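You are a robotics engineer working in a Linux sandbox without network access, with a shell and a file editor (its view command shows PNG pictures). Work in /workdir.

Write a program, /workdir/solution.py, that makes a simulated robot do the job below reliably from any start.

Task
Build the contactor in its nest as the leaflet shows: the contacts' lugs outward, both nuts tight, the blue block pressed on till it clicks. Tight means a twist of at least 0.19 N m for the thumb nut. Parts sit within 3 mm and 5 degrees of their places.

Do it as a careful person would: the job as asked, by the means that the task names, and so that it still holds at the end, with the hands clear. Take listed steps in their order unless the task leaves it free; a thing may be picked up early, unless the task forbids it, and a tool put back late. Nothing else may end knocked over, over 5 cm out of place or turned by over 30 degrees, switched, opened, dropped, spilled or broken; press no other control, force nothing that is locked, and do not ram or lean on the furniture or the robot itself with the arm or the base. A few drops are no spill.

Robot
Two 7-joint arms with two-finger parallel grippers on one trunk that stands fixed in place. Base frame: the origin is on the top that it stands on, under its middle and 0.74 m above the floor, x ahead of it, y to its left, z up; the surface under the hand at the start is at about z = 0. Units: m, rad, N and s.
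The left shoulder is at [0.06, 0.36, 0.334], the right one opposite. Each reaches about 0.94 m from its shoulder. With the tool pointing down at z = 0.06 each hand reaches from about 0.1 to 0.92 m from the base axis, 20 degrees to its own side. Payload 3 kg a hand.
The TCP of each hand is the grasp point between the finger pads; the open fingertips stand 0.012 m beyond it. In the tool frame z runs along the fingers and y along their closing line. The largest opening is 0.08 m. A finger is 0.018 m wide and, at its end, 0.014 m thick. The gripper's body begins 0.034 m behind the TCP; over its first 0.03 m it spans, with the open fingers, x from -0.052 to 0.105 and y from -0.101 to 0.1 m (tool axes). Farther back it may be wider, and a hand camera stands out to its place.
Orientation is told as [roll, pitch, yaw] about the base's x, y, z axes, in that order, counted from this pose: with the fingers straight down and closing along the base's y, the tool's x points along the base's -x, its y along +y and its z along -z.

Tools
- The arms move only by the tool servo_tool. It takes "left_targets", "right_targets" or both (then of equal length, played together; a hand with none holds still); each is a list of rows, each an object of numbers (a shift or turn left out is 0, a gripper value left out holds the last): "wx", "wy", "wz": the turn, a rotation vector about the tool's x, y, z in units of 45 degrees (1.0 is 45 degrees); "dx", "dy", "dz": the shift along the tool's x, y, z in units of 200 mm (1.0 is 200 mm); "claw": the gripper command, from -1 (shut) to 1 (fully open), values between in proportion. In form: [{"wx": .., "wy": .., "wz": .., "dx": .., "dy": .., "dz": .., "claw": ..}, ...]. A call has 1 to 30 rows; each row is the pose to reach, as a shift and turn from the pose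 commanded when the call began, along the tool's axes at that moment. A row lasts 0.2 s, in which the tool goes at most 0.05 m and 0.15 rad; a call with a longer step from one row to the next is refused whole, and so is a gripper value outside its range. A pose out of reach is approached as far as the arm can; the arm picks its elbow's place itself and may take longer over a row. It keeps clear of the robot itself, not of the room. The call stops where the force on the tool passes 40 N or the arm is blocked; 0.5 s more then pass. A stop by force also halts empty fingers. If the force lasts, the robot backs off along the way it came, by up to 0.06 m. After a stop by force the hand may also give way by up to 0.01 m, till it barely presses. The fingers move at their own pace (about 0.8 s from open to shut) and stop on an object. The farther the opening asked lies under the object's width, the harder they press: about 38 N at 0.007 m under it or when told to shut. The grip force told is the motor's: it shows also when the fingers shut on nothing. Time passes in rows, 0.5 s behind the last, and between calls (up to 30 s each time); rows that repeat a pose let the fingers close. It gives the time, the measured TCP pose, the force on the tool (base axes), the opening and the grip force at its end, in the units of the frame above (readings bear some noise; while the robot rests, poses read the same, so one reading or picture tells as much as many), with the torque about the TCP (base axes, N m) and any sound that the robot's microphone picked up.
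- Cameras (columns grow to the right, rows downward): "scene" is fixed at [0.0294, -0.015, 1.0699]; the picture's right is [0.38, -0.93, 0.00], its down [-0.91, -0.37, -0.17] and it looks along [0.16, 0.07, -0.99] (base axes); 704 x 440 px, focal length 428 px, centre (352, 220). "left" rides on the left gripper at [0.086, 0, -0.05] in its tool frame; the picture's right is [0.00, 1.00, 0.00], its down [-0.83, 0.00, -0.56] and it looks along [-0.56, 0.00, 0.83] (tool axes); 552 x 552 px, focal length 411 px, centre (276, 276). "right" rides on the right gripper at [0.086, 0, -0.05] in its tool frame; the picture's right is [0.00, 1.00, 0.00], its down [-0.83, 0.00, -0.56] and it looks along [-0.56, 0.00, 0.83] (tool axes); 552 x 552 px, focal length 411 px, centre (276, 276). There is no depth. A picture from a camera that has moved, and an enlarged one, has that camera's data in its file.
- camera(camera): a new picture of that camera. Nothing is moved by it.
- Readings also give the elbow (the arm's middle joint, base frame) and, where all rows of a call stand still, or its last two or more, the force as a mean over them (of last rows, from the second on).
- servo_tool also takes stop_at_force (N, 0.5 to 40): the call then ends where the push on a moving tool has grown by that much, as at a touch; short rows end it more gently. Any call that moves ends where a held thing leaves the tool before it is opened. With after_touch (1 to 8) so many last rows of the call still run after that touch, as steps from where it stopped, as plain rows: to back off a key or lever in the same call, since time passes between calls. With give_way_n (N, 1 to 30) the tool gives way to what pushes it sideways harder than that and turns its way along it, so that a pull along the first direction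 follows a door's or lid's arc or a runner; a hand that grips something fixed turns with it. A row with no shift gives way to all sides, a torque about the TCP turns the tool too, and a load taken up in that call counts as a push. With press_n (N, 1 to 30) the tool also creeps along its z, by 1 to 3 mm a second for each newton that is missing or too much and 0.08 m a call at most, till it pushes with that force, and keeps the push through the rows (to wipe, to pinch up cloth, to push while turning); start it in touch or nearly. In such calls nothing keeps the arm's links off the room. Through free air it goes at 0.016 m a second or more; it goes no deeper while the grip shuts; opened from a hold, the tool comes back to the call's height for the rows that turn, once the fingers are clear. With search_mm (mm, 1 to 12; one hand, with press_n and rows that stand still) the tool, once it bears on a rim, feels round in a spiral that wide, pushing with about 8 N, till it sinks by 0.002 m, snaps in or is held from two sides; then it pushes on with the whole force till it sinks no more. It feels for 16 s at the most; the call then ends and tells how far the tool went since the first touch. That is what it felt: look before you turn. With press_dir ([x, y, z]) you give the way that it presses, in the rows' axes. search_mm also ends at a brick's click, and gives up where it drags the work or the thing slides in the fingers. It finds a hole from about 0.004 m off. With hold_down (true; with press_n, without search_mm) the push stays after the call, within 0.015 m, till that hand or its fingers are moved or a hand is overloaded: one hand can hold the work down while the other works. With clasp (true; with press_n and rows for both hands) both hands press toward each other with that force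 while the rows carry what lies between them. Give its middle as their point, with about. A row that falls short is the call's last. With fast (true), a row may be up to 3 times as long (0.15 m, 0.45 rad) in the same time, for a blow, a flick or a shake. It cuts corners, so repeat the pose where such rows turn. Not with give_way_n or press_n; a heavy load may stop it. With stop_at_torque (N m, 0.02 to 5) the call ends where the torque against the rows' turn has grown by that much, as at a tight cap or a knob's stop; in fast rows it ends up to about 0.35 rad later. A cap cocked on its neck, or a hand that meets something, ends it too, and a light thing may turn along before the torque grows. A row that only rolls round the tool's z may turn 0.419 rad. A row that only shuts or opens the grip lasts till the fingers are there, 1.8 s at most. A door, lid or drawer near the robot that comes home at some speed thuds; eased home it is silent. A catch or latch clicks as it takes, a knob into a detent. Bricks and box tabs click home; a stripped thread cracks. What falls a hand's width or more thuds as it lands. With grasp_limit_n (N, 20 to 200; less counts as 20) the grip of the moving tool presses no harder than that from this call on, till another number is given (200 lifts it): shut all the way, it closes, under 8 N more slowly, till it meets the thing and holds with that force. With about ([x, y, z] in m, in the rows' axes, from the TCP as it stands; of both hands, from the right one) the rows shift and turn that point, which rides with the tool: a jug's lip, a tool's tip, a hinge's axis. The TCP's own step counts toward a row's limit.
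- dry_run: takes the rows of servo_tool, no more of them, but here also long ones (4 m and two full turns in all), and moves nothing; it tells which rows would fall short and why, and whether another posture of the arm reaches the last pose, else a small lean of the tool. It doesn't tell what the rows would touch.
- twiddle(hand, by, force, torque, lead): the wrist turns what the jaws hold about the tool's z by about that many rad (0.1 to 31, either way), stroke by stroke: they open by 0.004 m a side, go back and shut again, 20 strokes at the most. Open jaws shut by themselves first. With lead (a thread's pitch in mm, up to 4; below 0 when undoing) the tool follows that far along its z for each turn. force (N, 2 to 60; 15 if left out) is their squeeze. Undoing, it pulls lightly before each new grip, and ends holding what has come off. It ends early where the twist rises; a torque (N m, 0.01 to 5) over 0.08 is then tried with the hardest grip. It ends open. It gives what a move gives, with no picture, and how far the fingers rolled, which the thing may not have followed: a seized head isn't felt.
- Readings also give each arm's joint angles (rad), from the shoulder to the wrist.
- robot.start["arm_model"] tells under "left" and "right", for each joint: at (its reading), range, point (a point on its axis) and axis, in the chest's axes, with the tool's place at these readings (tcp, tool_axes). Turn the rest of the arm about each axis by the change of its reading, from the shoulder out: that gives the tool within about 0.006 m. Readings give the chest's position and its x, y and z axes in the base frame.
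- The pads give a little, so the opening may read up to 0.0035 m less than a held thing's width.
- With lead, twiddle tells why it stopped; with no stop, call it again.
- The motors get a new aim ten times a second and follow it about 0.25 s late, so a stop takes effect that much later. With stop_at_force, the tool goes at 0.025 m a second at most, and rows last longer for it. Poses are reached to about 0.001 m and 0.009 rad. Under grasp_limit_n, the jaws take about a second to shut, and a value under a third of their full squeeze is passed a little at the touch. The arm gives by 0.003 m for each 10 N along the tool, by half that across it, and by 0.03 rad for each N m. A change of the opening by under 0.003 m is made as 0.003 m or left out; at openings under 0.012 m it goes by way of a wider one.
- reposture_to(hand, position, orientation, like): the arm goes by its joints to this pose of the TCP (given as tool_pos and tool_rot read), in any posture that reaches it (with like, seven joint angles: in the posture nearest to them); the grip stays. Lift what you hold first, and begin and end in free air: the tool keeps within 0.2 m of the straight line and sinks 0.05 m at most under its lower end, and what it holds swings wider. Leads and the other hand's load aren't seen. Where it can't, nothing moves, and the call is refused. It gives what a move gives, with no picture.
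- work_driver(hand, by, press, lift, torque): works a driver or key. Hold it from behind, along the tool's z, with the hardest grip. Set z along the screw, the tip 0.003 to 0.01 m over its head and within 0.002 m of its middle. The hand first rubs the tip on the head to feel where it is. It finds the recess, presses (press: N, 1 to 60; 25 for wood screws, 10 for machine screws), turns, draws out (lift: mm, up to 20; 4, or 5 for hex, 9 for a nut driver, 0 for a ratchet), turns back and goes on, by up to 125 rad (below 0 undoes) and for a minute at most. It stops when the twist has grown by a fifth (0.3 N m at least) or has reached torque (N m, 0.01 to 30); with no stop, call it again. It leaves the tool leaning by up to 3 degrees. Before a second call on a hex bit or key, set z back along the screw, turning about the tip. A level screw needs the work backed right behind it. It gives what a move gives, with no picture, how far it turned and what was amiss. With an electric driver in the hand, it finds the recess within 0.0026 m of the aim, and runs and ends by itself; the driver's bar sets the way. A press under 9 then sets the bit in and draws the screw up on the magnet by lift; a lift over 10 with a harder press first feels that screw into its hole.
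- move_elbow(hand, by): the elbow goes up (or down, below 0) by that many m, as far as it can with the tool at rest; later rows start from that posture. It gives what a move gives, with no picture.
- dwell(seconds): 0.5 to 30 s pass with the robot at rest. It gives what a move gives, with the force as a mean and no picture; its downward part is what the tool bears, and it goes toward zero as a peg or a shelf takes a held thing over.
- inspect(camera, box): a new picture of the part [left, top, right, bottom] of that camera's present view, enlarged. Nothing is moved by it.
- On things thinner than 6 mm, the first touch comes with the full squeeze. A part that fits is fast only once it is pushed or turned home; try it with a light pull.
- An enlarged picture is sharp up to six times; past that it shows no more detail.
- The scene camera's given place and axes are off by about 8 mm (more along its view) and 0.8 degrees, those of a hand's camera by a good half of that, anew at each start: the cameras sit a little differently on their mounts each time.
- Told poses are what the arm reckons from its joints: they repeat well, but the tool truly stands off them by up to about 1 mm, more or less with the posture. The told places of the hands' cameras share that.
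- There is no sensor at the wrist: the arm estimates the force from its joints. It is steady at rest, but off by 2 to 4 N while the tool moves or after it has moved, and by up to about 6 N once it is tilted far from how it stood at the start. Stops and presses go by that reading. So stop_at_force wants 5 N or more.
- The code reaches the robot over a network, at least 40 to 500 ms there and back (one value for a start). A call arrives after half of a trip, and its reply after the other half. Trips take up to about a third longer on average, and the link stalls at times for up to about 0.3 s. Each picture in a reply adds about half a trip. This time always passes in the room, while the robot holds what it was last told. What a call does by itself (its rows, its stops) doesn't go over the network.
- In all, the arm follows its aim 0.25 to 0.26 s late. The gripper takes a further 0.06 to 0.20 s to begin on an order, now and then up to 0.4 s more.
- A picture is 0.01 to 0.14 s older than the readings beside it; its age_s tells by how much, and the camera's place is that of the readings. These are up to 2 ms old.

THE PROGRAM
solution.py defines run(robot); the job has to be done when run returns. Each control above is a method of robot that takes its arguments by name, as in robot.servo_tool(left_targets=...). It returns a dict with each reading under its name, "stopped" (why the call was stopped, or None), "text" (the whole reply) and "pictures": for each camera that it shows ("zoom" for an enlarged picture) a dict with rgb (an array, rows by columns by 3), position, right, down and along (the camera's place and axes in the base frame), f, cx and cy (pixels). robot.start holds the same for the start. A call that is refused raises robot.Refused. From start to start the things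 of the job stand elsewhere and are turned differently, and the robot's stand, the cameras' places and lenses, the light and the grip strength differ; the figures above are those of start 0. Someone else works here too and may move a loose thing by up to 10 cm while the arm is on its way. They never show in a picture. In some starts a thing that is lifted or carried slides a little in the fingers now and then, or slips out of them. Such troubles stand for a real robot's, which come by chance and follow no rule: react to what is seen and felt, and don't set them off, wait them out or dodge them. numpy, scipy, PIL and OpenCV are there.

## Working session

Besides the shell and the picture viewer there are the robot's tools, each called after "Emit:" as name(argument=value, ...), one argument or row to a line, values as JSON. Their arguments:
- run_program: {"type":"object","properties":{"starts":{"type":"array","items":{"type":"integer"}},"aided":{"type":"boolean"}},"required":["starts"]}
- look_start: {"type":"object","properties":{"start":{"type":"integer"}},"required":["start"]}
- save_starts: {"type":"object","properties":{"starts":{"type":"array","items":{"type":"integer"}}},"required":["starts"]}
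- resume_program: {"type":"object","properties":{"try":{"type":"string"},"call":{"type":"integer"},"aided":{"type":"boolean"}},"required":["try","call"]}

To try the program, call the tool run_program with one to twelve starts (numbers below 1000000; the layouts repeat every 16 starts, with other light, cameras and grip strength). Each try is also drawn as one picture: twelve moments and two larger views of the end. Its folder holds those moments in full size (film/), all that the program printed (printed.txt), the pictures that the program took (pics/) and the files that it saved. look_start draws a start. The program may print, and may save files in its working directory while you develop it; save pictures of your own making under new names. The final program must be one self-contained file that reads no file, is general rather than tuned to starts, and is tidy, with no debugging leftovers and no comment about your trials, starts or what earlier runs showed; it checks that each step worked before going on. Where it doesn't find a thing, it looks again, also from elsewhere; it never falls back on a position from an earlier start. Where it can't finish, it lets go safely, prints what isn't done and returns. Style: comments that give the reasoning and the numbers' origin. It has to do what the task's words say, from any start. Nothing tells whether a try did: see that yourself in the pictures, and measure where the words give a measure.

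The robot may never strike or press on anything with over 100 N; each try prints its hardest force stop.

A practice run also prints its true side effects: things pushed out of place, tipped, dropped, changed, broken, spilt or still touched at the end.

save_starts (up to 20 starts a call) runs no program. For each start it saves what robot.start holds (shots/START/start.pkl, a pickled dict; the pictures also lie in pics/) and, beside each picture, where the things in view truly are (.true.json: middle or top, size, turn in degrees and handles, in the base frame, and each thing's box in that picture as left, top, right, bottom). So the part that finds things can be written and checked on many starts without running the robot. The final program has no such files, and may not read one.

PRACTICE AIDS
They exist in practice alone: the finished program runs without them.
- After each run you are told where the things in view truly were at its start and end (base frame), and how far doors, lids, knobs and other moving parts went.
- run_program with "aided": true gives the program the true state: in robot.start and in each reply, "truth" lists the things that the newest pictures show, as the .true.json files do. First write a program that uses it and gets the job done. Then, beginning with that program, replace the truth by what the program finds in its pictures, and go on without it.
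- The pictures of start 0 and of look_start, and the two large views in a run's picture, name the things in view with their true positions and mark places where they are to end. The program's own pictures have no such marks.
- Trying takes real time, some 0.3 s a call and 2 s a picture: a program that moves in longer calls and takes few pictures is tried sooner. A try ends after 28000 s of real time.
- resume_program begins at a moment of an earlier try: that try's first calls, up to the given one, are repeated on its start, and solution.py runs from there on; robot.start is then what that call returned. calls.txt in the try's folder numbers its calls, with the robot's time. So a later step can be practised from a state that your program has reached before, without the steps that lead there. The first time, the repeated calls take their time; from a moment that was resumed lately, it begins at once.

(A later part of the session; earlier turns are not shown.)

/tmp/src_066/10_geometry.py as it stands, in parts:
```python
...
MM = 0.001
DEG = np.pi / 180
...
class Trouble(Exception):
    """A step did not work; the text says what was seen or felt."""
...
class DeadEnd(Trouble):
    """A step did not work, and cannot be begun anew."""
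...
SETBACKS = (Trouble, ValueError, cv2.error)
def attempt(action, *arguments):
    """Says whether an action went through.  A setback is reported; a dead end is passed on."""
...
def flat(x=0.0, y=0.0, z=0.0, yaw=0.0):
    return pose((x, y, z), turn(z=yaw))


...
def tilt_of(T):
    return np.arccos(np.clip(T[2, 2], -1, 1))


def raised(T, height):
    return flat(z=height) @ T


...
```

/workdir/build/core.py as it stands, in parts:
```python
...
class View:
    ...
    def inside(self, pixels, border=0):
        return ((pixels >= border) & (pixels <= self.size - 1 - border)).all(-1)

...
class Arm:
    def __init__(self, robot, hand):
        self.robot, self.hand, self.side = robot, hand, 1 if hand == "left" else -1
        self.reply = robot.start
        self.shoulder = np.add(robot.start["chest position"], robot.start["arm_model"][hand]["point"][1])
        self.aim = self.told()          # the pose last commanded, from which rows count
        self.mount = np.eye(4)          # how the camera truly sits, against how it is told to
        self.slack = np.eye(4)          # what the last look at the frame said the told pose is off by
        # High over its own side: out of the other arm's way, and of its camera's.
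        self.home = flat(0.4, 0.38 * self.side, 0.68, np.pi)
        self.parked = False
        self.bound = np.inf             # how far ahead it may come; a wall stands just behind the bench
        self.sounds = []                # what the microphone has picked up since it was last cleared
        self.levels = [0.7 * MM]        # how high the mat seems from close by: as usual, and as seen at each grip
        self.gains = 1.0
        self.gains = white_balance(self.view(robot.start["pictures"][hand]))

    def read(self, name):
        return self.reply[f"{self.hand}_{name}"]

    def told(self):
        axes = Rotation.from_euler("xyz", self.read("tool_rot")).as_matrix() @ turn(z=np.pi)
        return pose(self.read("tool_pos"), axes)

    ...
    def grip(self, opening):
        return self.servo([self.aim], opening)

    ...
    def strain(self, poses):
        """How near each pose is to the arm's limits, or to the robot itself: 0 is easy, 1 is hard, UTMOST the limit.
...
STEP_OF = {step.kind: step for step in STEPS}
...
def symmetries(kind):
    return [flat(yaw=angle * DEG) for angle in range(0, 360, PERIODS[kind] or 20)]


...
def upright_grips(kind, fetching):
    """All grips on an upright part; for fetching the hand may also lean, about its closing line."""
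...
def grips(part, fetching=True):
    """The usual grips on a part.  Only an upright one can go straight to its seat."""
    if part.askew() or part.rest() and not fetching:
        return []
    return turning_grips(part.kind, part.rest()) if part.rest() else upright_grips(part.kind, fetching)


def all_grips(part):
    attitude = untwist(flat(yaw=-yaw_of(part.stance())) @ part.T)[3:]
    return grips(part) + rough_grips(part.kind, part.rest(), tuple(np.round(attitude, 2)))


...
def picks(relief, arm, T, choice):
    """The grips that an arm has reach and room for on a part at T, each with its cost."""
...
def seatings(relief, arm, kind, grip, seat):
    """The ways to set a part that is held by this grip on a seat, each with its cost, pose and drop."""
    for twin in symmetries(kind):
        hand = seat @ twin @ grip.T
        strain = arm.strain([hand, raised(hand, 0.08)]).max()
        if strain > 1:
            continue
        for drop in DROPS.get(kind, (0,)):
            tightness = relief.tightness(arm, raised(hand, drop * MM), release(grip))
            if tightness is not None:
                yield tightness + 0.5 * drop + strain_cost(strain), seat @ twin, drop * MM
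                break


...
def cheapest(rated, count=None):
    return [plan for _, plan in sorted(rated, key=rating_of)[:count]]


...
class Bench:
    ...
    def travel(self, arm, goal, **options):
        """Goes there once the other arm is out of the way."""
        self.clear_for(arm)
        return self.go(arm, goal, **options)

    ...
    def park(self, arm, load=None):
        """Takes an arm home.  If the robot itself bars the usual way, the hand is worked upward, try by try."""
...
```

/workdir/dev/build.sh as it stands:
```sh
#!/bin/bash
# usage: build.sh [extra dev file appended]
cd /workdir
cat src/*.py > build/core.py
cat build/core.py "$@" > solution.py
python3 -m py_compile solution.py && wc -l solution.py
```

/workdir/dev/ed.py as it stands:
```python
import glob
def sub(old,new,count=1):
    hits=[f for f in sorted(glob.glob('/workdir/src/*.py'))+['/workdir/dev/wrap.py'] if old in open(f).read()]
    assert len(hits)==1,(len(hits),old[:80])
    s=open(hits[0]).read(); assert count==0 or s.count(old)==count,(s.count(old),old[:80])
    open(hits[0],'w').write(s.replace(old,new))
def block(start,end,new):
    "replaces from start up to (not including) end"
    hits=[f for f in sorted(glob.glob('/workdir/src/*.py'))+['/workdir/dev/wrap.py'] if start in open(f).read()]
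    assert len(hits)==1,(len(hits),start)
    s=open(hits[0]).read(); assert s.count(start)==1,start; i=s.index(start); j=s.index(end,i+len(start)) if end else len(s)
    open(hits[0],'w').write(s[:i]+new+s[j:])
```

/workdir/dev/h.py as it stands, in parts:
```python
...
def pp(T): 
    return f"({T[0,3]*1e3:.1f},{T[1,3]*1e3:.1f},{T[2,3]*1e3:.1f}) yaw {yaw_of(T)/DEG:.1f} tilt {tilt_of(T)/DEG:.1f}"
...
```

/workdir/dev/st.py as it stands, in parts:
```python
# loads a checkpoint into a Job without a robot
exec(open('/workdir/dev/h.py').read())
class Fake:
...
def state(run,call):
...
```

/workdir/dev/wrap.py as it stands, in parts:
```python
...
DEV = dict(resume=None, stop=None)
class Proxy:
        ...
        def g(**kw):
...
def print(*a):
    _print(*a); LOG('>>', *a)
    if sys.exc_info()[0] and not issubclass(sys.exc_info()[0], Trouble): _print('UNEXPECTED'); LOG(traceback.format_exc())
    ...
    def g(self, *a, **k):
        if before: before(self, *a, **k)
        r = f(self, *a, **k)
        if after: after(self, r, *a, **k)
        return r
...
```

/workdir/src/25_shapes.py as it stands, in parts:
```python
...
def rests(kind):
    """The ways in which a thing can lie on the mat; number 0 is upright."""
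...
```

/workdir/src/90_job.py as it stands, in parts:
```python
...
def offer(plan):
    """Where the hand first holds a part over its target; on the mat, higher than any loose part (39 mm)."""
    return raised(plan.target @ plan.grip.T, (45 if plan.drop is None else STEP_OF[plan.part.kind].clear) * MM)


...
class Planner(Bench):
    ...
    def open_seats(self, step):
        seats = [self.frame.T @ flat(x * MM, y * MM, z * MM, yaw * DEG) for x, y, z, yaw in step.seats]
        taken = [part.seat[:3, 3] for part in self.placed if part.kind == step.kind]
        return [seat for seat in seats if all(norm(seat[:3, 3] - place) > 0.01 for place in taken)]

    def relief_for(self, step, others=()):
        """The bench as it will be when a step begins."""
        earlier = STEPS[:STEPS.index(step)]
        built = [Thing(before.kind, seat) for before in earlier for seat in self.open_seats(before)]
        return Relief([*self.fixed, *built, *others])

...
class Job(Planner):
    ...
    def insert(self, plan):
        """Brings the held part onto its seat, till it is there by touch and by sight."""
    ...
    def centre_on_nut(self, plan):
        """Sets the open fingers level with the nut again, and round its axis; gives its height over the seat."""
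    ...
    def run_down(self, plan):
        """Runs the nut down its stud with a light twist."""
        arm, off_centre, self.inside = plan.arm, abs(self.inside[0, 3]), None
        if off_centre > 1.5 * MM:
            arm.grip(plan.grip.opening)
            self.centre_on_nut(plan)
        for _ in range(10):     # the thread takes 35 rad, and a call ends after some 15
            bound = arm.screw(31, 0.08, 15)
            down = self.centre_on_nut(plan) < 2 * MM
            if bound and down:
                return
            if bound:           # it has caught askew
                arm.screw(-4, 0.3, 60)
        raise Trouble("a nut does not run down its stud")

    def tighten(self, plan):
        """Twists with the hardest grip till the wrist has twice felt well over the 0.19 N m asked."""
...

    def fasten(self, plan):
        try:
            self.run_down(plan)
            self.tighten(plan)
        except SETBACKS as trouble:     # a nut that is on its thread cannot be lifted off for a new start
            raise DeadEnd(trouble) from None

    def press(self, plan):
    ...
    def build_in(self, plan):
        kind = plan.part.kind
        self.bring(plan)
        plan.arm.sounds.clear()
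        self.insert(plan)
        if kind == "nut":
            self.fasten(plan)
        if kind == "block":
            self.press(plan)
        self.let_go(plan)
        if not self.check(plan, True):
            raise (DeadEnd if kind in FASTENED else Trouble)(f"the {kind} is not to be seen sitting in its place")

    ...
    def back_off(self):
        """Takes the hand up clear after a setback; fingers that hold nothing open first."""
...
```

View /tmp/ch.png

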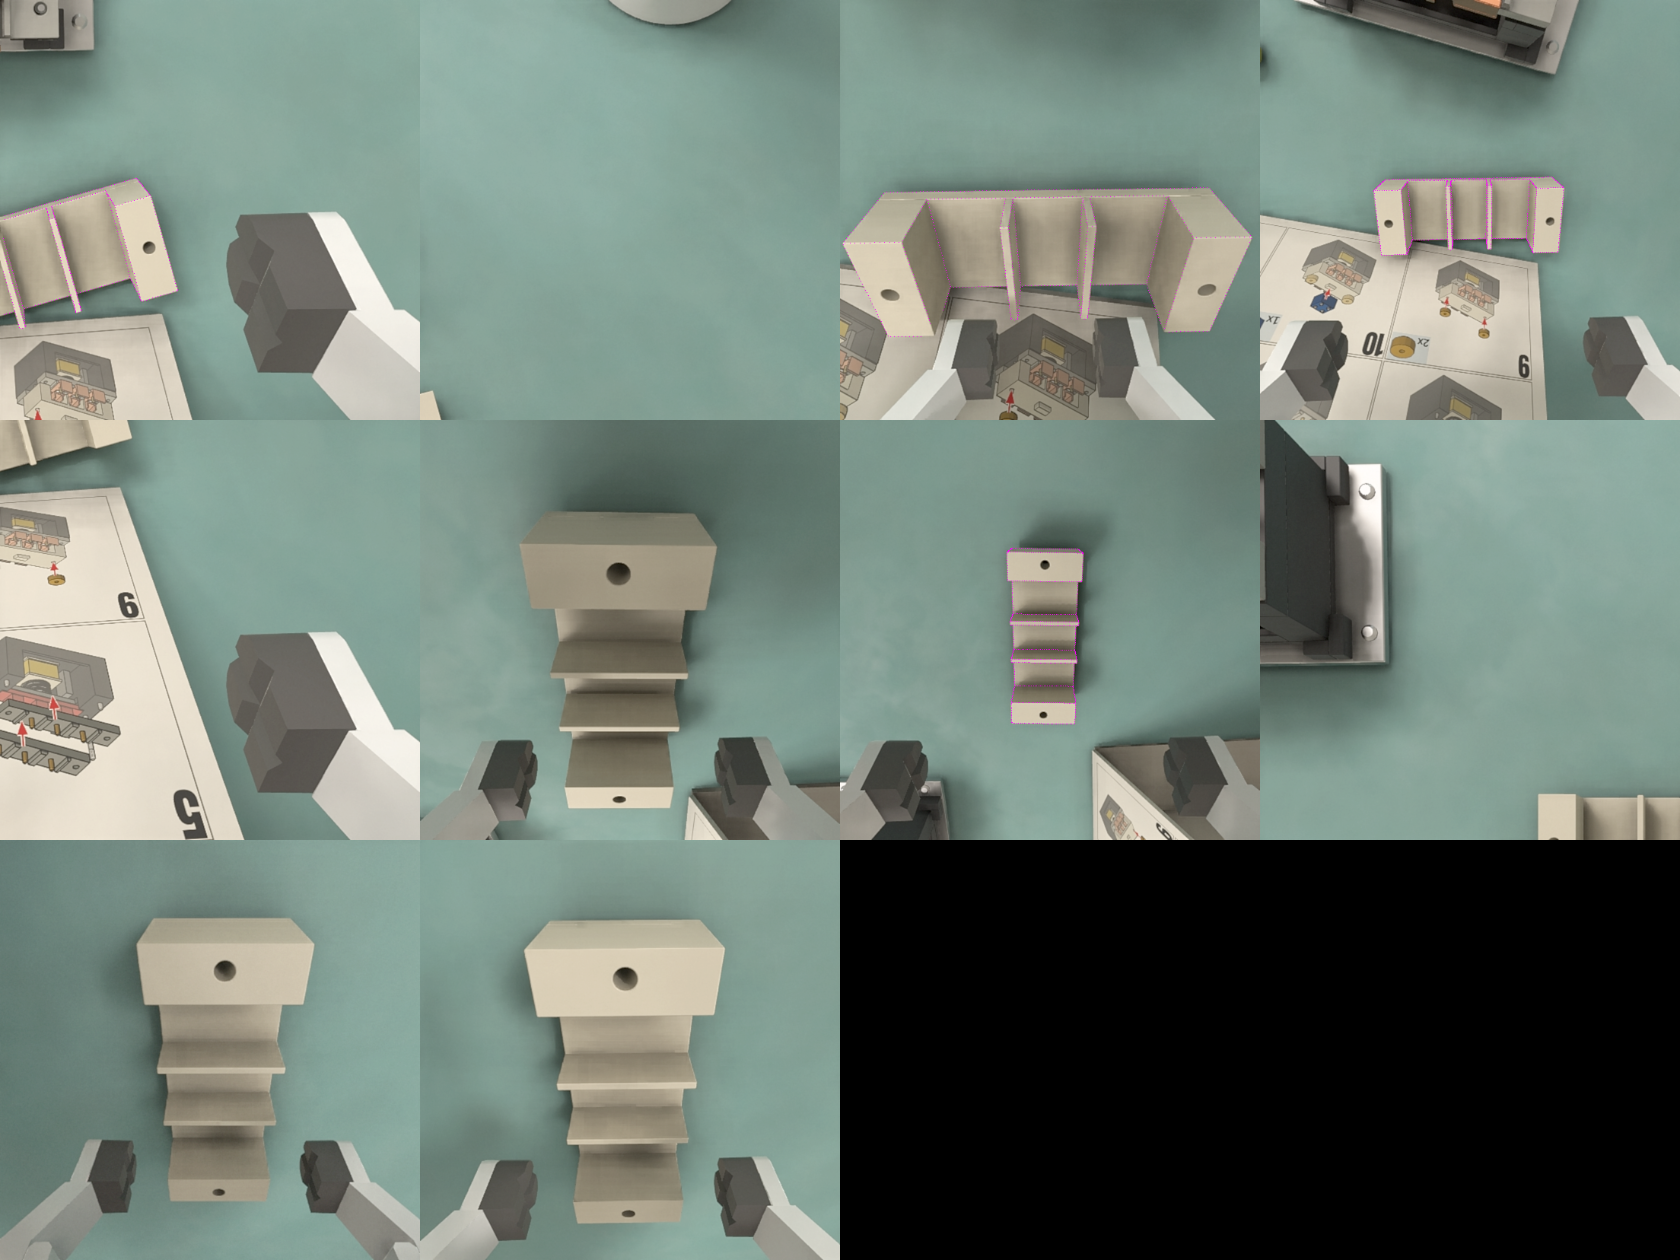

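```bash
cd /workdir && python3 - <<'EOF'
import sys; sys.path.insert(0,'/workdir/dev')
from ed import *
sub('''    def fasten(self, plan):
        try:
            self.run_down(plan)
            self.tighten(plan)
        except SETBACKS as trouble:     # a nut that is on its thread cannot be lifted off for a new start
            raise DeadEnd(trouble) from None
''','''    def return_to_nut(self):
        """Takes the hand home, and brings open fingers round the nut on its stud again; by choice, the other hand's."""
        plan, relief = self.plan, self.relief()
        self.back_off()
        self.park(plan.arm)
        rated = ((cost + 2 * (arm is plan.arm), plan._replace(arm=arm, target=target)) for arm in self.arms
                 for cost, target, _ in seatings(relief, arm, "nut", plan.grip, plan.target))
        for self.plan in cheapest(rated):
            if self.travel(self.plan.arm, offer(self.plan), opening=plan.grip.opening):
                return self.centre_on_nut(self.plan)
        raise Trouble("no hand gets back to the nut")

    def screw_on(self, anew):
        if anew:
            self.return_to_nut()
        self.run_down(self.plan)
        self.tighten(self.plan)

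    def fasten(self):
        """Gives the plan by which the nut came tight.  Once on its thread, it cannot be lifted off for a new start."""
        if not any(attempt(self.screw_on, anew) for anew in (False, True, True)):
            raise DeadEnd("a nut could not be screwed tight")
        return self.plan
''')
sub('''        if kind == "nut":
            self.fasten(plan)
''','''        if kind == "nut":
            plan = self.fasten()
''')
sub('''        arm, off_centre, self.inside = plan.arm, abs(self.inside[0, 3]), None
        if off_centre > 1.5 * MM:
''','''        arm, inside, self.inside = plan.arm, self.inside, None
        if inside is not None and abs(inside[0, 3]) > 1.5 * MM:       # held off its axis, it would be wrung
''')
sub('''        if strain > 1:
            continue
        for drop''','''        if strain > (0.85 if kind == "nut" else 1):     # twisting takes the wrist through its whole range
            continue
        for drop''')
EOF
grep -n "def attempt" -B22 -A14 src/10_geometry.py; cat > /tmp/t_pl.py <<'EOF'
exec(open('/workdir/dev/st.py').read())
j=state('068_start151',815)
ch=[p for p in j.loose if p.kind=='chute'][0]
for spot in (flat(.4684,.107,0,105*DEG),flat(.46,.298,0,89*DEG),flat(.398,.257,0,-89*DEG),flat(.3,.25,0,20*DEG),flat(.35,-.15,0,50*DEG)):
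    ch.T=spot@rests('chute')[2].T
    r=j.relief()
    print(pp(spot),[[(round(c,1),round(tilt_of(ch.T@g.T)/DEG)) for c,g in picks(r,a,ch.T,grips(ch))] for a in j.arms], [len(list(picks(r,a,ch.T,all_grips(ch)))) for a in j.arms])
# nut seats in all layouts
runs={}
for run in sorted(glob.glob('runs/0[4-6]*_start*')):
    st=sorted(int(os.path.basename(f)[:-4]) for f in glob.glob(run+'/state/*.pkl'))
    if st and st[0]<130 and os.path.exists(run+'/dev.log') and 'stock' in open(run+'/dev.log').read(): runs[int(run.split('start')[1])%16]=(run[5:],st[0])
for lay in sorted(runs):
    j=state(*runs[lay]); step=STEP_OF['nut']; later=j.relief_for(step,[]); g=upright_grips('nut',False)[0]
    out=[]
    for seat in j.open_seats(step):
        out.append((np.round(seat[:2,3],3).tolist(),[ (round(float(min(a.strain([seat@t@g.T,raised(seat@t@g.T,.08)]).max() for t in symmetries('nut'))),2), len(list(seatings(later,a,'nut',g,seat)))) for a in j.arms]))
    print(lay,out)
EOF
python3 /tmp/t_pl.py
```

```text
22-DEG = np.pi / 180
23-BOTH = (-1, 1)
24-inv = np.linalg.inv
25-norm = np.linalg.norm
26-
27-
28-class Trouble(Exception):
29-    """A step did not work; the text says what was seen or felt."""
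30-
31-
32-class OutOfReach(Trouble):
33-    """An arm has stopped short of its aim, in free air."""
34-
35-
36-class DeadEnd(Trouble):
37-    """A step did not work, and cannot be begun anew."""
38-
39-
40-# A picture that shows next to nothing may also make a fit break down; that is one more reason to look again.
41-SETBACKS = (Trouble, ValueError, cv2.error)
42-
43-
44:def attempt(action, *arguments):
45-    """Says whether an action went through.  A setback is reported; a dead end is passed on."""
46-    try:
47-        action(*arguments)
48-    except DeadEnd:
49-        raise
50-    except SETBACKS as trouble:
51-        print("Setback:", trouble)
52-        return False
53-    return True
54-
55-
56-def rating_of(pair):
57-    return pair[0]
58-
(468.4,107.0,0.0) yaw 105.0 tilt 0.0 [[], []] [142, 106]
(460.0,298.0,0.0) yaw 89.0 tilt 0.0 [[(np.float64(1.7), 30), (np.float64(1.7), 30)], [(np.float64(1.5), 30)]] [992, 289]
(398.0,257.0,0.0) yaw -89.0 tilt 0.0 [[(np.float64(7.1), 30), (np.float64(1.5), 30)], [(np.float64(1.5), 30)]] [1011, 533]
(300.0,250.0,0.0) yaw 20.0 tilt 0.0 [[], []] [618, 907]
(350.0,-150.0,0.0) yaw 50.0 tilt 0.0 [[(np.float64(1.5), 30)], [(np.float64(1.1), 30), (np.float64(2.7), 30)]] [658, 637]
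0 [([0.3, 0.09], [(0.73, 13), (0.26, 13)]), ([0.299, 0.206], [(1.04, 0), (0.58, 13)])]
1 [([0.298, -0.057], [(0.25, 13), (0.64, 14)]), ([0.298, 0.059], [(0.64, 14), (0.25, 13)])]
2 [([0.301, -0.007], [(0.42, 14), (0.47, 14)]), ([0.301, 0.109], [(0.78, 13), (0.28, 13)])]
3 [([0.302, -0.105], [(0.28, 13), (0.77, 13)]), ([0.301, 0.011], [(0.48, 14), (0.41, 14)])]
4 [([0.301, 0.042], [(0.58, 14), (0.3, 13)]), ([0.301, 0.158], [(0.92, 0), (0.41, 13)])]
5 [([0.25, -0.26], [(0.89, 0), (1.31, 0)]), ([0.251, -0.144], [(0.46, 13), (1.02, 0)])]
6 [([0.299, -0.057], [(0.25, 13), (0.63, 14)]), ([0.3, 0.059], [(0.64, 14), (0.24, 13)])]
7 [([0.302, -0.008], [(0.42, 14), (0.47, 14)]), ([0.301, 0.108], [(0.78, 13), (0.28, 13)])]
8 [([0.3, -0.007], [(0.42, 14), (0.47, 14)]), ([0.3, 0.109], [(0.79, 13), (0.29, 13)])]
9 [([0.297, -0.107], [(0.29, 13), (0.79, 13)]), ([0.298, 0.009], [(0.48, 14), (0.42, 14)])]
10 [([0.301, -0.107], [(0.28, 13), (0.78, 13)]), ([0.301, 0.009], [(0.47, 14), (0.41, 14)])]
11 [([0.251, -0.058], [(0.35, 13), (0.75, 14)]), ([0.252, 0.058], [(0.75, 14), (0.35, 13)])]
12 [([0.302, 0.092], [(0.73, 13), (0.26, 13)]), ([0.302, 0.208], [(1.03, 0), (0.58, 13)])]
13 [([0.301, -0.108], [(0.28, 13), (0.78, 13)]), ([0.302, 0.008], [(0.47, 14), (0.41, 14)])]
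14 [([0.299, 0.042], [(0.59, 14), (0.3, 13)]), ([0.298, 0.158], [(0.93, 0), (0.42, 13)])]
15 [([0.301, 0.043], [(0.58, 14), (0.3, 13)]), ([0.301, 0.159], [(0.92, 0), (0.42, 13)])]
```

```bash
cd /workdir && cat runs/0[3-6]*/dev.log | grep "twiddle stopped" | cut -c6- | sed 's/[0-9.]\+/N/g' | sort | uniq -c | sort -rn | head; python3 - <<'EOF'
import sys; sys.path.insert(0,'/workdir/dev')
from ed import *
sub('''        if strain > (0.85 if kind == "nut" else 1):     # twisting takes the wrist through its whole range
            continue
        for drop''','''        if strain > 1:
            continue
        strain += 0.08 * (kind == "nut")    # twisting swings the hand all round, and wants room to spare
        for drop''')
sub('''        self.aim = self.told()
        return "rose to the torque" in str(self.reply["stopped"])
''','''        self.aim, stopped = self.told(), str(self.reply["stopped"])
        if "blocked" in stopped:
            raise Trouble(f"the {self.hand} arm stopped twisting: {stopped}")
        return "rose to the torque" in stopped
''')
EOF
sed -n '/def centre_on_nut/,/def press/p' src/90_job.py
```

```text
    612    [twiddle stopped: the twist at the wrist rose to the torque asked for]
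      5    [twiddle stopped: the arm was blocked (arm near the robot's body); the commanded pose is now the measured on]
    def centre_on_nut(self, plan):
        """Sets the open fingers level with the nut again, and round its axis; gives its height over the seat."""
        arm = plan.arm
        for _ in range(3):
            view = arm.look()
            sureness, T = max(self.sitting(plan, view, range(7)), key=rating_of)
            if sureness > 0.5:
                hand = arm.seen(view)
                arm.move([arm.corrected(hand, flat(*T[:2, 3], T[2, 3] + plan.grip.T[2, 3], yaw_of(hand)))])
                return T[2, 3] - plan.target[2, 3]
            # The wrist turns toward the middle of its range, for a look from another side.
            arm.move([arm.aim @ flat(yaw=-0.7 * arm.side * np.sign(arm.wrists(arm.aim[None])[1][0]))])
        raise Trouble("a nut is not to be seen on its stud")

    def run_down(self, plan):
        """Runs the nut down its stud with a light twist."""
        arm, inside, self.inside = plan.arm, self.inside, None
        if inside is not None and abs(inside[0, 3]) > 1.5 * MM:       # held off its axis, it would be wrung
            arm.grip(plan.grip.opening)
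            self.centre_on_nut(plan)
        for _ in range(10):     # the thread takes 35 rad, and a call ends after some 15
            bound = arm.screw(31, 0.08, 15)
            down = self.centre_on_nut(plan) < 2 * MM
            if bound and down:
                return
            if bound:           # it has caught askew
                arm.screw(-4, 0.3, 60)
        raise Trouble("a nut does not run down its stud")

    def tighten(self, plan):
        """Twists with the hardest grip till the wrist has twice felt well over the 0.19 N m asked."""
        felt = 0
        # The pads slip near 0.4 N m; a weak grip may have to do with less than 0.3.
        for torque in (0.3, 0.3, 0.3, 0.3, 0.26, 0.26, 0.26, 0.23, 0.23, 0.23):
            felt += plan.arm.screw(2, torque, 60)
            if felt == 2:
                return
            self.centre_on_nut(plan)
        raise Trouble("a nut does not get tight")

    def return_to_nut(self):
        """Takes the hand home, and brings open fingers round the nut on its stud again; by choice, the other hand's."""
        plan, relief = self.plan, self.relief()
        self.back_off()
        self.park(plan.arm)
        rated = ((cost + 2 * (arm is plan.arm), plan._replace(arm=arm, target=target)) for arm in self.arms
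                 for cost, target, _ in seatings(relief, arm, "nut", plan.grip, plan.target))
        for self.plan in cheapest(rated):
            if self.travel(self.plan.arm, offer(self.plan), opening=plan.grip.opening):
                return self.centre_on_nut(self.plan)
        raise Trouble("no hand gets back to the nut")

    def screw_on(self, anew):
        if anew:
            self.return_to_nut()
        self.run_down(self.plan)
        self.tighten(self.plan)

    def fasten(self):
        """Gives the plan by which the nut came tight.  Once on its thread, it cannot be lifted off for a new start."""
        if not any(attempt(self.screw_on, anew) for anew in (False, True, True)):
            raise DeadEnd("a nut could not be screwed tight")
        return self.plan

    def press(self, plan):
```

```bash
cd /workdir && python3 - <<'EOF'
import sys; sys.path.insert(0,'/workdir/dev')
from ed import *
sub('''        for self.plan in cheapest(rated):
            if self.travel(self.plan.arm, offer(self.plan), opening=plan.grip.opening):
                return self.centre_on_nut(self.plan)
''','''        for other in cheapest(rated):
            if self.travel(other.arm, offer(other), opening=other.grip.opening):
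                self.plan = other
                return self.centre_on_nut(other)
''')
sub('''abs(inside[0, 3]) > 1.5 * MM:       # held off its axis, it would be wrung''','''abs(inside[0, 3]) > 1.5 * MM:     # the hand has to turn about the stud''')
EOF
sed -n '639p' runs/068_start84/calls.txt; sed -n '815p' runs/068_start151/calls.txt
cat > dev/opt_res.py <<'EOF'
_run = run; _restore = restore
def run(robot):
    global strain_cost, restore
    t = robot.start['time']
    if abs(t - T84) < 8:
        DEV['resume'] = '/workdir/runs/068_start84/state/639.pkl'
        _sc = strain_cost
        strain_cost = lambda s: _sc(min(s, 0.92))
    else:
        DEV['resume'] = '/workdir/runs/068_start151/state/815.pkl'
        def restore(j, state):
            _restore(j, state); j.loose = [p for p in j.loose if p.kind != 'chute']; j.vanished = {'chute': np.array([0.33, 0.09, 0.1])}
    _run(robot)
EOF
T=$(sed -n '639p' runs/068_start84/calls.txt | awk '{print $2}'); echo "T84 = $T" >> dev/opt_res.py; dev/build.sh dev/wrap.py dev/opt_res.py; awk 'length>120' build/core.py
```

```text
639 1149.4 s camera
815 1113.1 s camera
2716 solution.py
```

Emit:
resume_program(
  try="068_start84",
  call=639,
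)

```text
start 84: the program ran to its end; ended at 1515 s after 85 calls; force stops 0; side effects: none; picture: runs/069_start84/film.png
truly, at the start (base frame, m): magnet coil middle [0.458, 0.103, 0.014], turned -66.0 degrees; return spring middle [0.426, 0.015, 0.007], turned -73.0 degrees; contact carrier middle [0.26, 0.304, 0.02], turned -75.0 degrees; contact bridge middle [0.224, -0.189, 0.006], turned 115.0 degrees; contact bridge middle [0.246, -0.261, 0.006], turned 107.0 degrees; contact bridge middle [0.404, -0.061, 0.006], turned -109.0 degrees; terminal rail middle [0.055, 0.173, 0.011], turned -83.0 degrees; fixed contact middle [0.191, -0.314, 0.01], turned -128.0 degrees; fixed contact middle [0.474, -0.121, 0.01], turned -88.0 degrees; fixed contact middle [0.31, -0.106, 0.01], turned 130.0 degrees; terminal rail middle [0.216, 0.421, 0.011], turned -31.0 degrees; fixed contact middle [0.145, -0.084, 0.01], turned -143.0 degrees; fixed contact middle [0.132, 0.039, 0.01], turned 147.0 degrees; fixed contact middle [0.472, -0.057, 0.01], turned 45.0 degrees; arc chute middle [0.391, 0.371, 0.02], turned -156.0 degrees; thumb nut middle [0.086, -0.197, 0.007], turned -88.0 degrees
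truly, at the end (base frame, m): terminal rail middle [0.33, 0.099, 0.077], turned -90.0 degrees; fixed contact middle [0.331, 0.129, 0.086], turned 89.0 degrees; fixed contact middle [0.269, 0.1, 0.085], turned -90.0 degrees; fixed contact middle [0.331, 0.069, 0.086], turned 89.0 degrees; terminal rail middle [0.27, 0.1, 0.077], turned 90.0 degrees; fixed contact middle [0.27, 0.07, 0.085], turned -90.0 degrees; fixed contact middle [0.331, 0.099, 0.086], turned 90.0 degrees; fixed contact middle [0.269, 0.13, 0.085], turned -90.0 degrees; arc chute middle [0.3, 0.099, 0.095], turned -90.0 degrees; thumb nut middle [0.3, 0.158, 0.115], turned 178.0 degrees; thumb nut middle [0.3, 0.042, 0.115], turned 156.0 degrees; auxiliary block middle [0.3, 0.099, 0.121], turned -90.0 degrees
Setback: the left arm stopped twisting: the arm was blocked (arm near the robot's body); the commanded pose is now the measured one
BUILT
```

Emit:
resume_program(
  try="068_start151",
  call=815,
)

```text
start 151: the program ran to its end; ended at 1939 s after 292 calls; force stops 0; side effects: none; picture: runs/070_start151/film.png
truly, at the start (base frame, m): magnet coil middle [0.29, 0.213, 0.014], turned 29.0 degrees; return spring middle [0.144, 0.272, 0.007], turned 133.0 degrees; contact carrier middle [0.138, 0.17, 0.02], turned 20.0 degrees; contact bridge middle [0.191, -0.173, 0.006], turned 18.0 degrees; contact bridge middle [0.459, -0.131, 0.006], turned -51.0 degrees; contact bridge middle [0.444, 0.089, 0.006], turned 93.0 degrees; terminal rail middle [0.262, 0.373, 0.011], turned -90.0 degrees; fixed contact middle [0.201, -0.01, 0.01], turned -168.0 degrees; fixed contact middle [0.507, -0.352, 0.01], turned -89.0 degrees; fixed contact middle [0.445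, 0.017, 0.01], turned -165.0 degrees; terminal rail middle [0.416, 0.394, 0.011], turned -160.0 degrees; fixed contact middle [0.387, -0.165, 0.01], turned 0.0 degrees; fixed contact middle [0.384, 0.069, 0.01], turned 1.0 degrees; fixed contact middle [0.15, 0.097, 0.01], turned 130.0 degrees; arc chute middle [0.439, 0.185, 0.02], turned -78.0 degrees; thumb nut middle [0.213, -0.102, 0.007], turned -96.0 degrees
truly, at the end (base frame, m): contact carrier middle [0.3, 0.05, 0.074], turned 90.0 degrees; contact bridge middle [0.3, 0.08, 0.089], turned 90.0 degrees; contact bridge middle [0.301, 0.05, 0.089], turned -90.0 degrees; contact bridge middle [0.3, 0.019, 0.089], turned 90.0 degrees; terminal rail middle [0.27, 0.05, 0.077], turned -90.0 degrees; fixed contact middle [0.27, 0.02, 0.086], turned -91.0 degrees; fixed contact middle [0.27, 0.05, 0.086], turned -91.0 degrees; fixed contact middle [0.331, 0.019, 0.085], turned 91.0 degrees; terminal rail middle [0.33, 0.049, 0.077], turned -90.0 degrees; fixed contact middle [0.269, 0.079, 0.086], turned -90.0 degrees; fixed contact middle [0.331, 0.049, 0.085], turned 90.0 degrees; fixed contact middle [0.331, 0.079, 0.085], turned 90.0 degrees; arc chute middle [0.3, 0.05, 0.095], turned 90.0 degrees; thumb nut middle [0.3, -0.008, 0.115], turned -143.0 degrees; thumb nut middle [0.3, 0.108, 0.115], turned -3.0 degrees; auxiliary block middle [0.3, 0.05, 0.121], turned 90.0 degrees
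Setback: the left arm stopped on its way: stopped in row 8 (left hand): the held thing left the tool; the commanded pose is now the measured one
Setback: the left arm stopped on its way: stopped in row 4 (left hand): the held thing left the tool; the commanded pose is now the measured one
BUILT
```

```bash
cd /workdir; grep -v "held \|      off" runs/069_start84/dev.log | cut -c1-170 | head -50; echo; grep -v "held \|      off\|NEAR" runs/070_start151/dev.log | cut -c1-170 | head -60; python3 - <<'EOF'
import re,glob
for run in sorted(glob.glob('runs/068_start*')):
    t=open(run+'/dev.log').read()
    lefts=[float(x) for x in re.findall(r'left (-?[\d.]+)\n',t)]
    print(run, len(lefts), 'seat tries; picks to seat', len(re.findall(r'PICK.*drop 0',t)), 'gropes', t.count('GROPE'), 'FORCE', re.findall(r'FORCE.*',t)[:2])
EOF
```

```text
   0 checkpoint cpu 1
   1 PICK nut left (160,-79,0) -30d w 24.4 hand (160,-79,18) -30d -> (58,0,108) -120d drop 0.0 rest 0 0
   8    took 1.3 0.2 1.7 -0.1 0.4 -0.0 z 1.1 sup 0.95 open 24.2 pic 4
  17    [servo_tool stopped: stopped in row 9 (left hand): the force on the tool changed by as much as was asked; the c]
  18    left 4.7
  19    [twiddle stopped: the arm was blocked (arm near the robot's body); the commanded pose is now the measured on]
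  19 >> Setback: the left arm stopped twisting: the arm was blocked (arm near the robot's body); the commanded pose is now the measured one
  28    SITS nut -0.8 0.2 3.3 0.3 0.0 0.0 sup 0.30 0.77 0.88 0.93 0.92 0.90 0.89 pic 9
  30    screw (31, 0.08, 15) False 17.453 z 125.1
  31    SITS nut -0.5 -1.0 2.9 -0.5 -0.1 0.0 sup 0.30 0.90 0.90 0.90 0.90 0.25 0.23 pic 10
  33    [twiddle stopped: the twist at the wrist rose to the torque asked for]
  33    screw (31, 0.08, 15) True 15.289 z 125.6
  34    SITS nut -0.3 -0.0 0.3 -0.3 -0.2 0.0 sup 0.95 0.94 0.92 0.59 0.24 0.20 0.16 pic 11
  36    screw (2, 0.3, 60) False 2.007 z 125.4
  37    SITS nut -1.4 0.3 1.1 0.1 0.3 0.0 sup 0.92 0.93 0.96 0.68 0.23 0.21 0.24 pic 12
  39    [twiddle stopped: the twist at the wrist rose to the torque asked for]
  39    screw (2, 0.3, 60) True 0.367 z 126.1
  40    SITS nut 0.2 0.2 0.0 0.0 -0.5 -0.0 sup 0.93 0.92 0.88 0.31 0.24 0.26 0.27 pic 13
  42    [twiddle stopped: the twist at the wrist rose to the torque asked for]
  42    screw (2, 0.3, 60) True 0.0 z 124.7
  45    SITS nut 0.1 0.3 0.1 0.2 -0.4 0.0 sup 0.93 0.86 0.22 0.32 0.33 pic 14
  45 checkpoint cpu 12
  51 PICK block left (148,-166,-0) 150d w 32 hand (148,-166,24) 150d -> (0,0,108) 0d drop 0.0 rest 0 0
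  53    NEAR left est 0.149 true 0.261 0.156 wz 0.36 (149,-166,153) 150d [-0.775, -0.41, 2.185, 2.255, 0.527, 0.714, 0.518]
  54    NEAR left est 0.149 true 0.257 0.139 wz 0.27 (150,-166,65) 150d [-0.967, -0.599, 2.421, 2.218, 0.75, 0.583, 0.368]
  55    NEAR left est 0.149 true 0.257 0.139 wz 0.27 (150,-166,65) 150d [-0.967, -0.599, 2.421, 2.218, 0.75, 0.583, 0.368]
  58    NEAR left est 0.148 true 0.255 0.140 wz 0.25 (146,-164,44) 150d [-0.986, -0.642, 2.466, 2.211, 0.799, 0.545, 0.337]
  61    NEAR left est 0.148 true 0.256 0.140 wz 0.25 (147,-165,44) 150d [-0.988, -0.644, 2.466, 2.21, 0.799, 0.545, 0.335]
  62    NEAR left est 0.148 true 0.256 0.139 wz 0.23 (147,-164,24) 150d [-1.051, -0.674, 2.536, 2.196, 0.81, 0.504, 0.326]
  63    NEAR left est 0.149 true 0.256 0.139 wz 0.23 (147,-164,24) 150d [-1.051, -0.674, 2.538, 2.196, 0.812, 0.504, 0.325]
  64    took 0.7 0.1 0.2 0.1 -0.1 -0.1 z 0.5 sup 0.61 open 31.5 pic 17
  66    NEAR left est 0.148 true 0.258 0.145 wz 0.27 (146,-164,65) 150d [-0.969, -0.588, 2.435, 2.231, 0.73, 0.562, 0.38]
  74    [servo_tool stopped: stopped in row 7 (left hand): the force on the tool changed by as much as was asked; the c]
  75    left 2.0
  77    short 0.2 0.1 -4.1 -0.1 0.2 -0.1 at (300,99,134) 89d [-1.154, 0.421, 1.805, 2.819, -0.815, 0.581, -0.182]
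  78    [sound] heard snap
  79    short -0.0 0.1 -6.7 -0.0 -0.0 -0.0 at (299,99,132) 90d [-1.147, 0.415, 1.798, 2.819, -0.815, 0.578, -0.18]
  82    SITS block -0.9 0.2 -0.2 -0.1 -0.4 0.1 sup 0.73 0.44 0.38 0.36 0.34 pic 22
  82 >> BUILT
  85 END real 582 cpu 17

   0 checkpoint cpu 1
   9    new chute (468,107,39) 105d tilt 180 rest 2 pic 7
  18    HUNT chute [468. 107.  19.] sup 0.85 (468,107,39) 105d tilt 180 rest 2 slant 0 pics [8, 9, 10] cpu 42
  20 PICK chute left (468,107,38) 105d tilt 180 w 49.90000001764062 hand (450,174,25) 105d tilt 27 -> MAT (460,300,39) 90d tilt 180 drop None rest 2 2
  23    reconsider chute rest 2 pic 11
  27    took 0.0 -0.0 0.3 -0.1 -0.2 0.3 z 38.9 sup 0.86 open 49.9 pic 12
  33    [servo_tool stopped: stopped in row 5 (left hand): the force on the tool changed by as much as was asked; the c]
  36 checkpoint cpu 51
  38 PICK chute left (461,299,39) 90d tilt 180 w 32.9 hand (465,299,34) -0d tilt 30 -> MAT (411,284,30) 150d tilt 100 drop None rest 2 1
  41    reconsider chute rest 2 pic 15
  41    not sighted chute pic 15
  44    reconsider chute rest 2 pic 16
  51    took 0.9 -0.1 1.2 0.3 0.2 -0.1 z 39.6 sup 0.88 open 32.5 pic 18
  57    [servo_tool stopped: stopped in row 5 (left hand): the force on the tool changed by as much as was asked; the c]
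  60 checkpoint cpu 54
  62 PICK chute left (410,283,25) 150d tilt 90 w 22 hand (435,327,32) -120d tilt 50 -> MAT (403,262,4) -60d tilt 10 drop None rest 1 0
  66    reconsider chute rest 1 pic 21
  68    reconsider chute rest 1 pic 22
  72    took -0.7 -0.0 -0.3 -0.2 0.1 0.1 z 25.5 sup 0.83 open 21.1 pic 23
  82 checkpoint cpu 57
  83 PICK chute left (397,257,0) -60d w 49.9 hand (397,257,34) 120d -> (0,0,76) 180d drop 0.0 rest 0 0
  86    reconsider chute rest 0 pic 26
  90    took 0.0 -0.0 -0.1 -0.1 -0.0 0.1 z 0.2 sup 0.92 open 49.6 pic 27
  93    [sound] heard thud
  93 RECOVER at (343,140,171) 103d gripping False
  98    new chute (364,180,0) 131d rest 0 pic 28
  98 checkpoint cpu 59
 103 PICK chute right (364,180,0) 131d w 49.9 hand (328,222,27) -49d -> MAT (400,240,0) 150d drop None rest 0 0
 106    reconsider chute rest 0 pic 29
 106    not sighted chute pic 29
 109    reconsider chute rest 0 pic 30
 116    took -0.3 -0.9 0.2 0.4 -0.1 0.3 z 1.0 sup 0.92 open 49.9 pic 32
 122    [servo_tool stopped: stopped in row 5 (right hand): the force on the tool changed by as much as was asked; the ]
 125 checkpoint cpu 62
 126 PICK chute right (400,240,0) 150d w 49.9 hand (400,240,34) -30d -> (0,0,76) -0d drop 0.0 rest 0 0
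 129    reconsider chute rest 0 pic 35
 133    took -0.3 -0.9 0.1 0.1 -0.1 0.1 z 1.1 sup 0.89 open 49.6 pic 36
 142    [servo_tool stopped: stopped in row 30 (right hand): the force on the tool changed by as much as was asked; the]
 143    left 0.5
 146    SITS chute 0.4 0.2 0.7 0.1 0.1 0.2 sup 0.90 0.87 0.51 0.52 0.44 pic 41
 146 checkpoint cpu 66
 147 PICK nut right (395,-73,0) 0d w 24.4 hand (395,-73,18) -100d -> (58,-0,108) -80d drop 0.0 rest 0 0
 154    took 0.1 -0.9 0.4 -0.1 -0.2 0.0 z 1.2 sup 0.98 open 23.2 pic 43
 163    [servo_tool stopped: stopped in row 5 (right hand): the force on the tool changed by as much as was asked; the ]
 164    left 11.2
 167    screw (31, 0.08, 15) False 17.977 z 127.8
 168    poor reg 0.56 pic 49
 168    SITS nut 0.2 -0.3 2.7 -0.0 -0.3 0.0 sup 0.56 0.88 0.93 0.92 0.92 0.91 0.25 pic 49
 170    screw (31, 0.08, 15) False 15.708 z 125.6
 171    SITS nut -0.4 0.6 1.4 0.2 0.0 -0.0 sup 0.93 0.95 0.95 0.93 0.39 0.23 0.21 pic 50
 173    [twiddle stopped: the twist at the wrist rose to the torque asked for]
 173    screw (31, 0.08, 15) True 3.526 z 125.8
 174    SITS nut -0.3 0.3 0.1 -0.0 0.1 -0.0 sup 0.93 0.90 0.86 0.62 0.25 0.22 0.20 pic 51
 176    [twiddle stopped: the twist at the wrist rose to the torque asked for]
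 176    screw (2, 0.3, 60) True 0.663 z 125.5
 177    SITS nut 0.2 -0.5 0.6 -0.4 -0.4 0.0 sup 0.89 0.93 0.91 0.58 0.22 0.23 0.20 pic 52
 179    [twiddle stopped: the twist at the wrist rose to the torque asked for]
 179    screw (2, 0.3, 60) True 0.017 z 126.0
 182    SITS nut -0.2 0.3 -0.3 -0.0 -0.2 0.0 sup 0.92 0.55 0.21 0.30 0.26 pic 53
 182 checkpoint cpu 77
runs/068_start135 22 seat tries; picks to seat 20 gropes 0 FORCE []
runs/068_start151 20 seat tries; picks to seat 21 gropes 0 FORCE []
runs/068_start165 18 seat tries; picks to seat 18 gropes 1 FORCE ["FORCE [ 1.7  2.5 11.2] was [ 0.6  6.2 19.3] at (250,-201,133) 90d open 31.2 ['build_in', 'press', 'push']", "FORCE [ 0.5  5.  17.3] was [-1.2 11.  30.7] at (250,-201,132) 90d open 31.2 ['build_in', 'press', 'push']"]
runs/068_start188 18 seat tries; picks to seat 18 gropes 2 FORCE ["FORCE [-0.9 -2.3 12.7] was [-2.3 -7.3 19.1] at (301,152,132) -90d open 31.4 ['build_in', 'press', 'push']", "FORCE [-2.5 -4.8 19.3] was [ -4.4 -10.8  29.1] at (301,152,131) -90d open 31.4 ['build_in', 'press', 'push']"]
runs/068_start71 18 seat tries; picks to seat 20 gropes 1 FORCE []
runs/068_start75 18 seat tries; picks to seat 18 gropes 1 FORCE []
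runs/068_start83 32 seat tries; picks to seat 20 gropes 3 FORCE []
runs/068_start84 17 seat tries; picks to seat 17 gropes 0 FORCE []
runs/068_start88 18 seat tries; picks to seat 18 gropes 1 FORCE []
```

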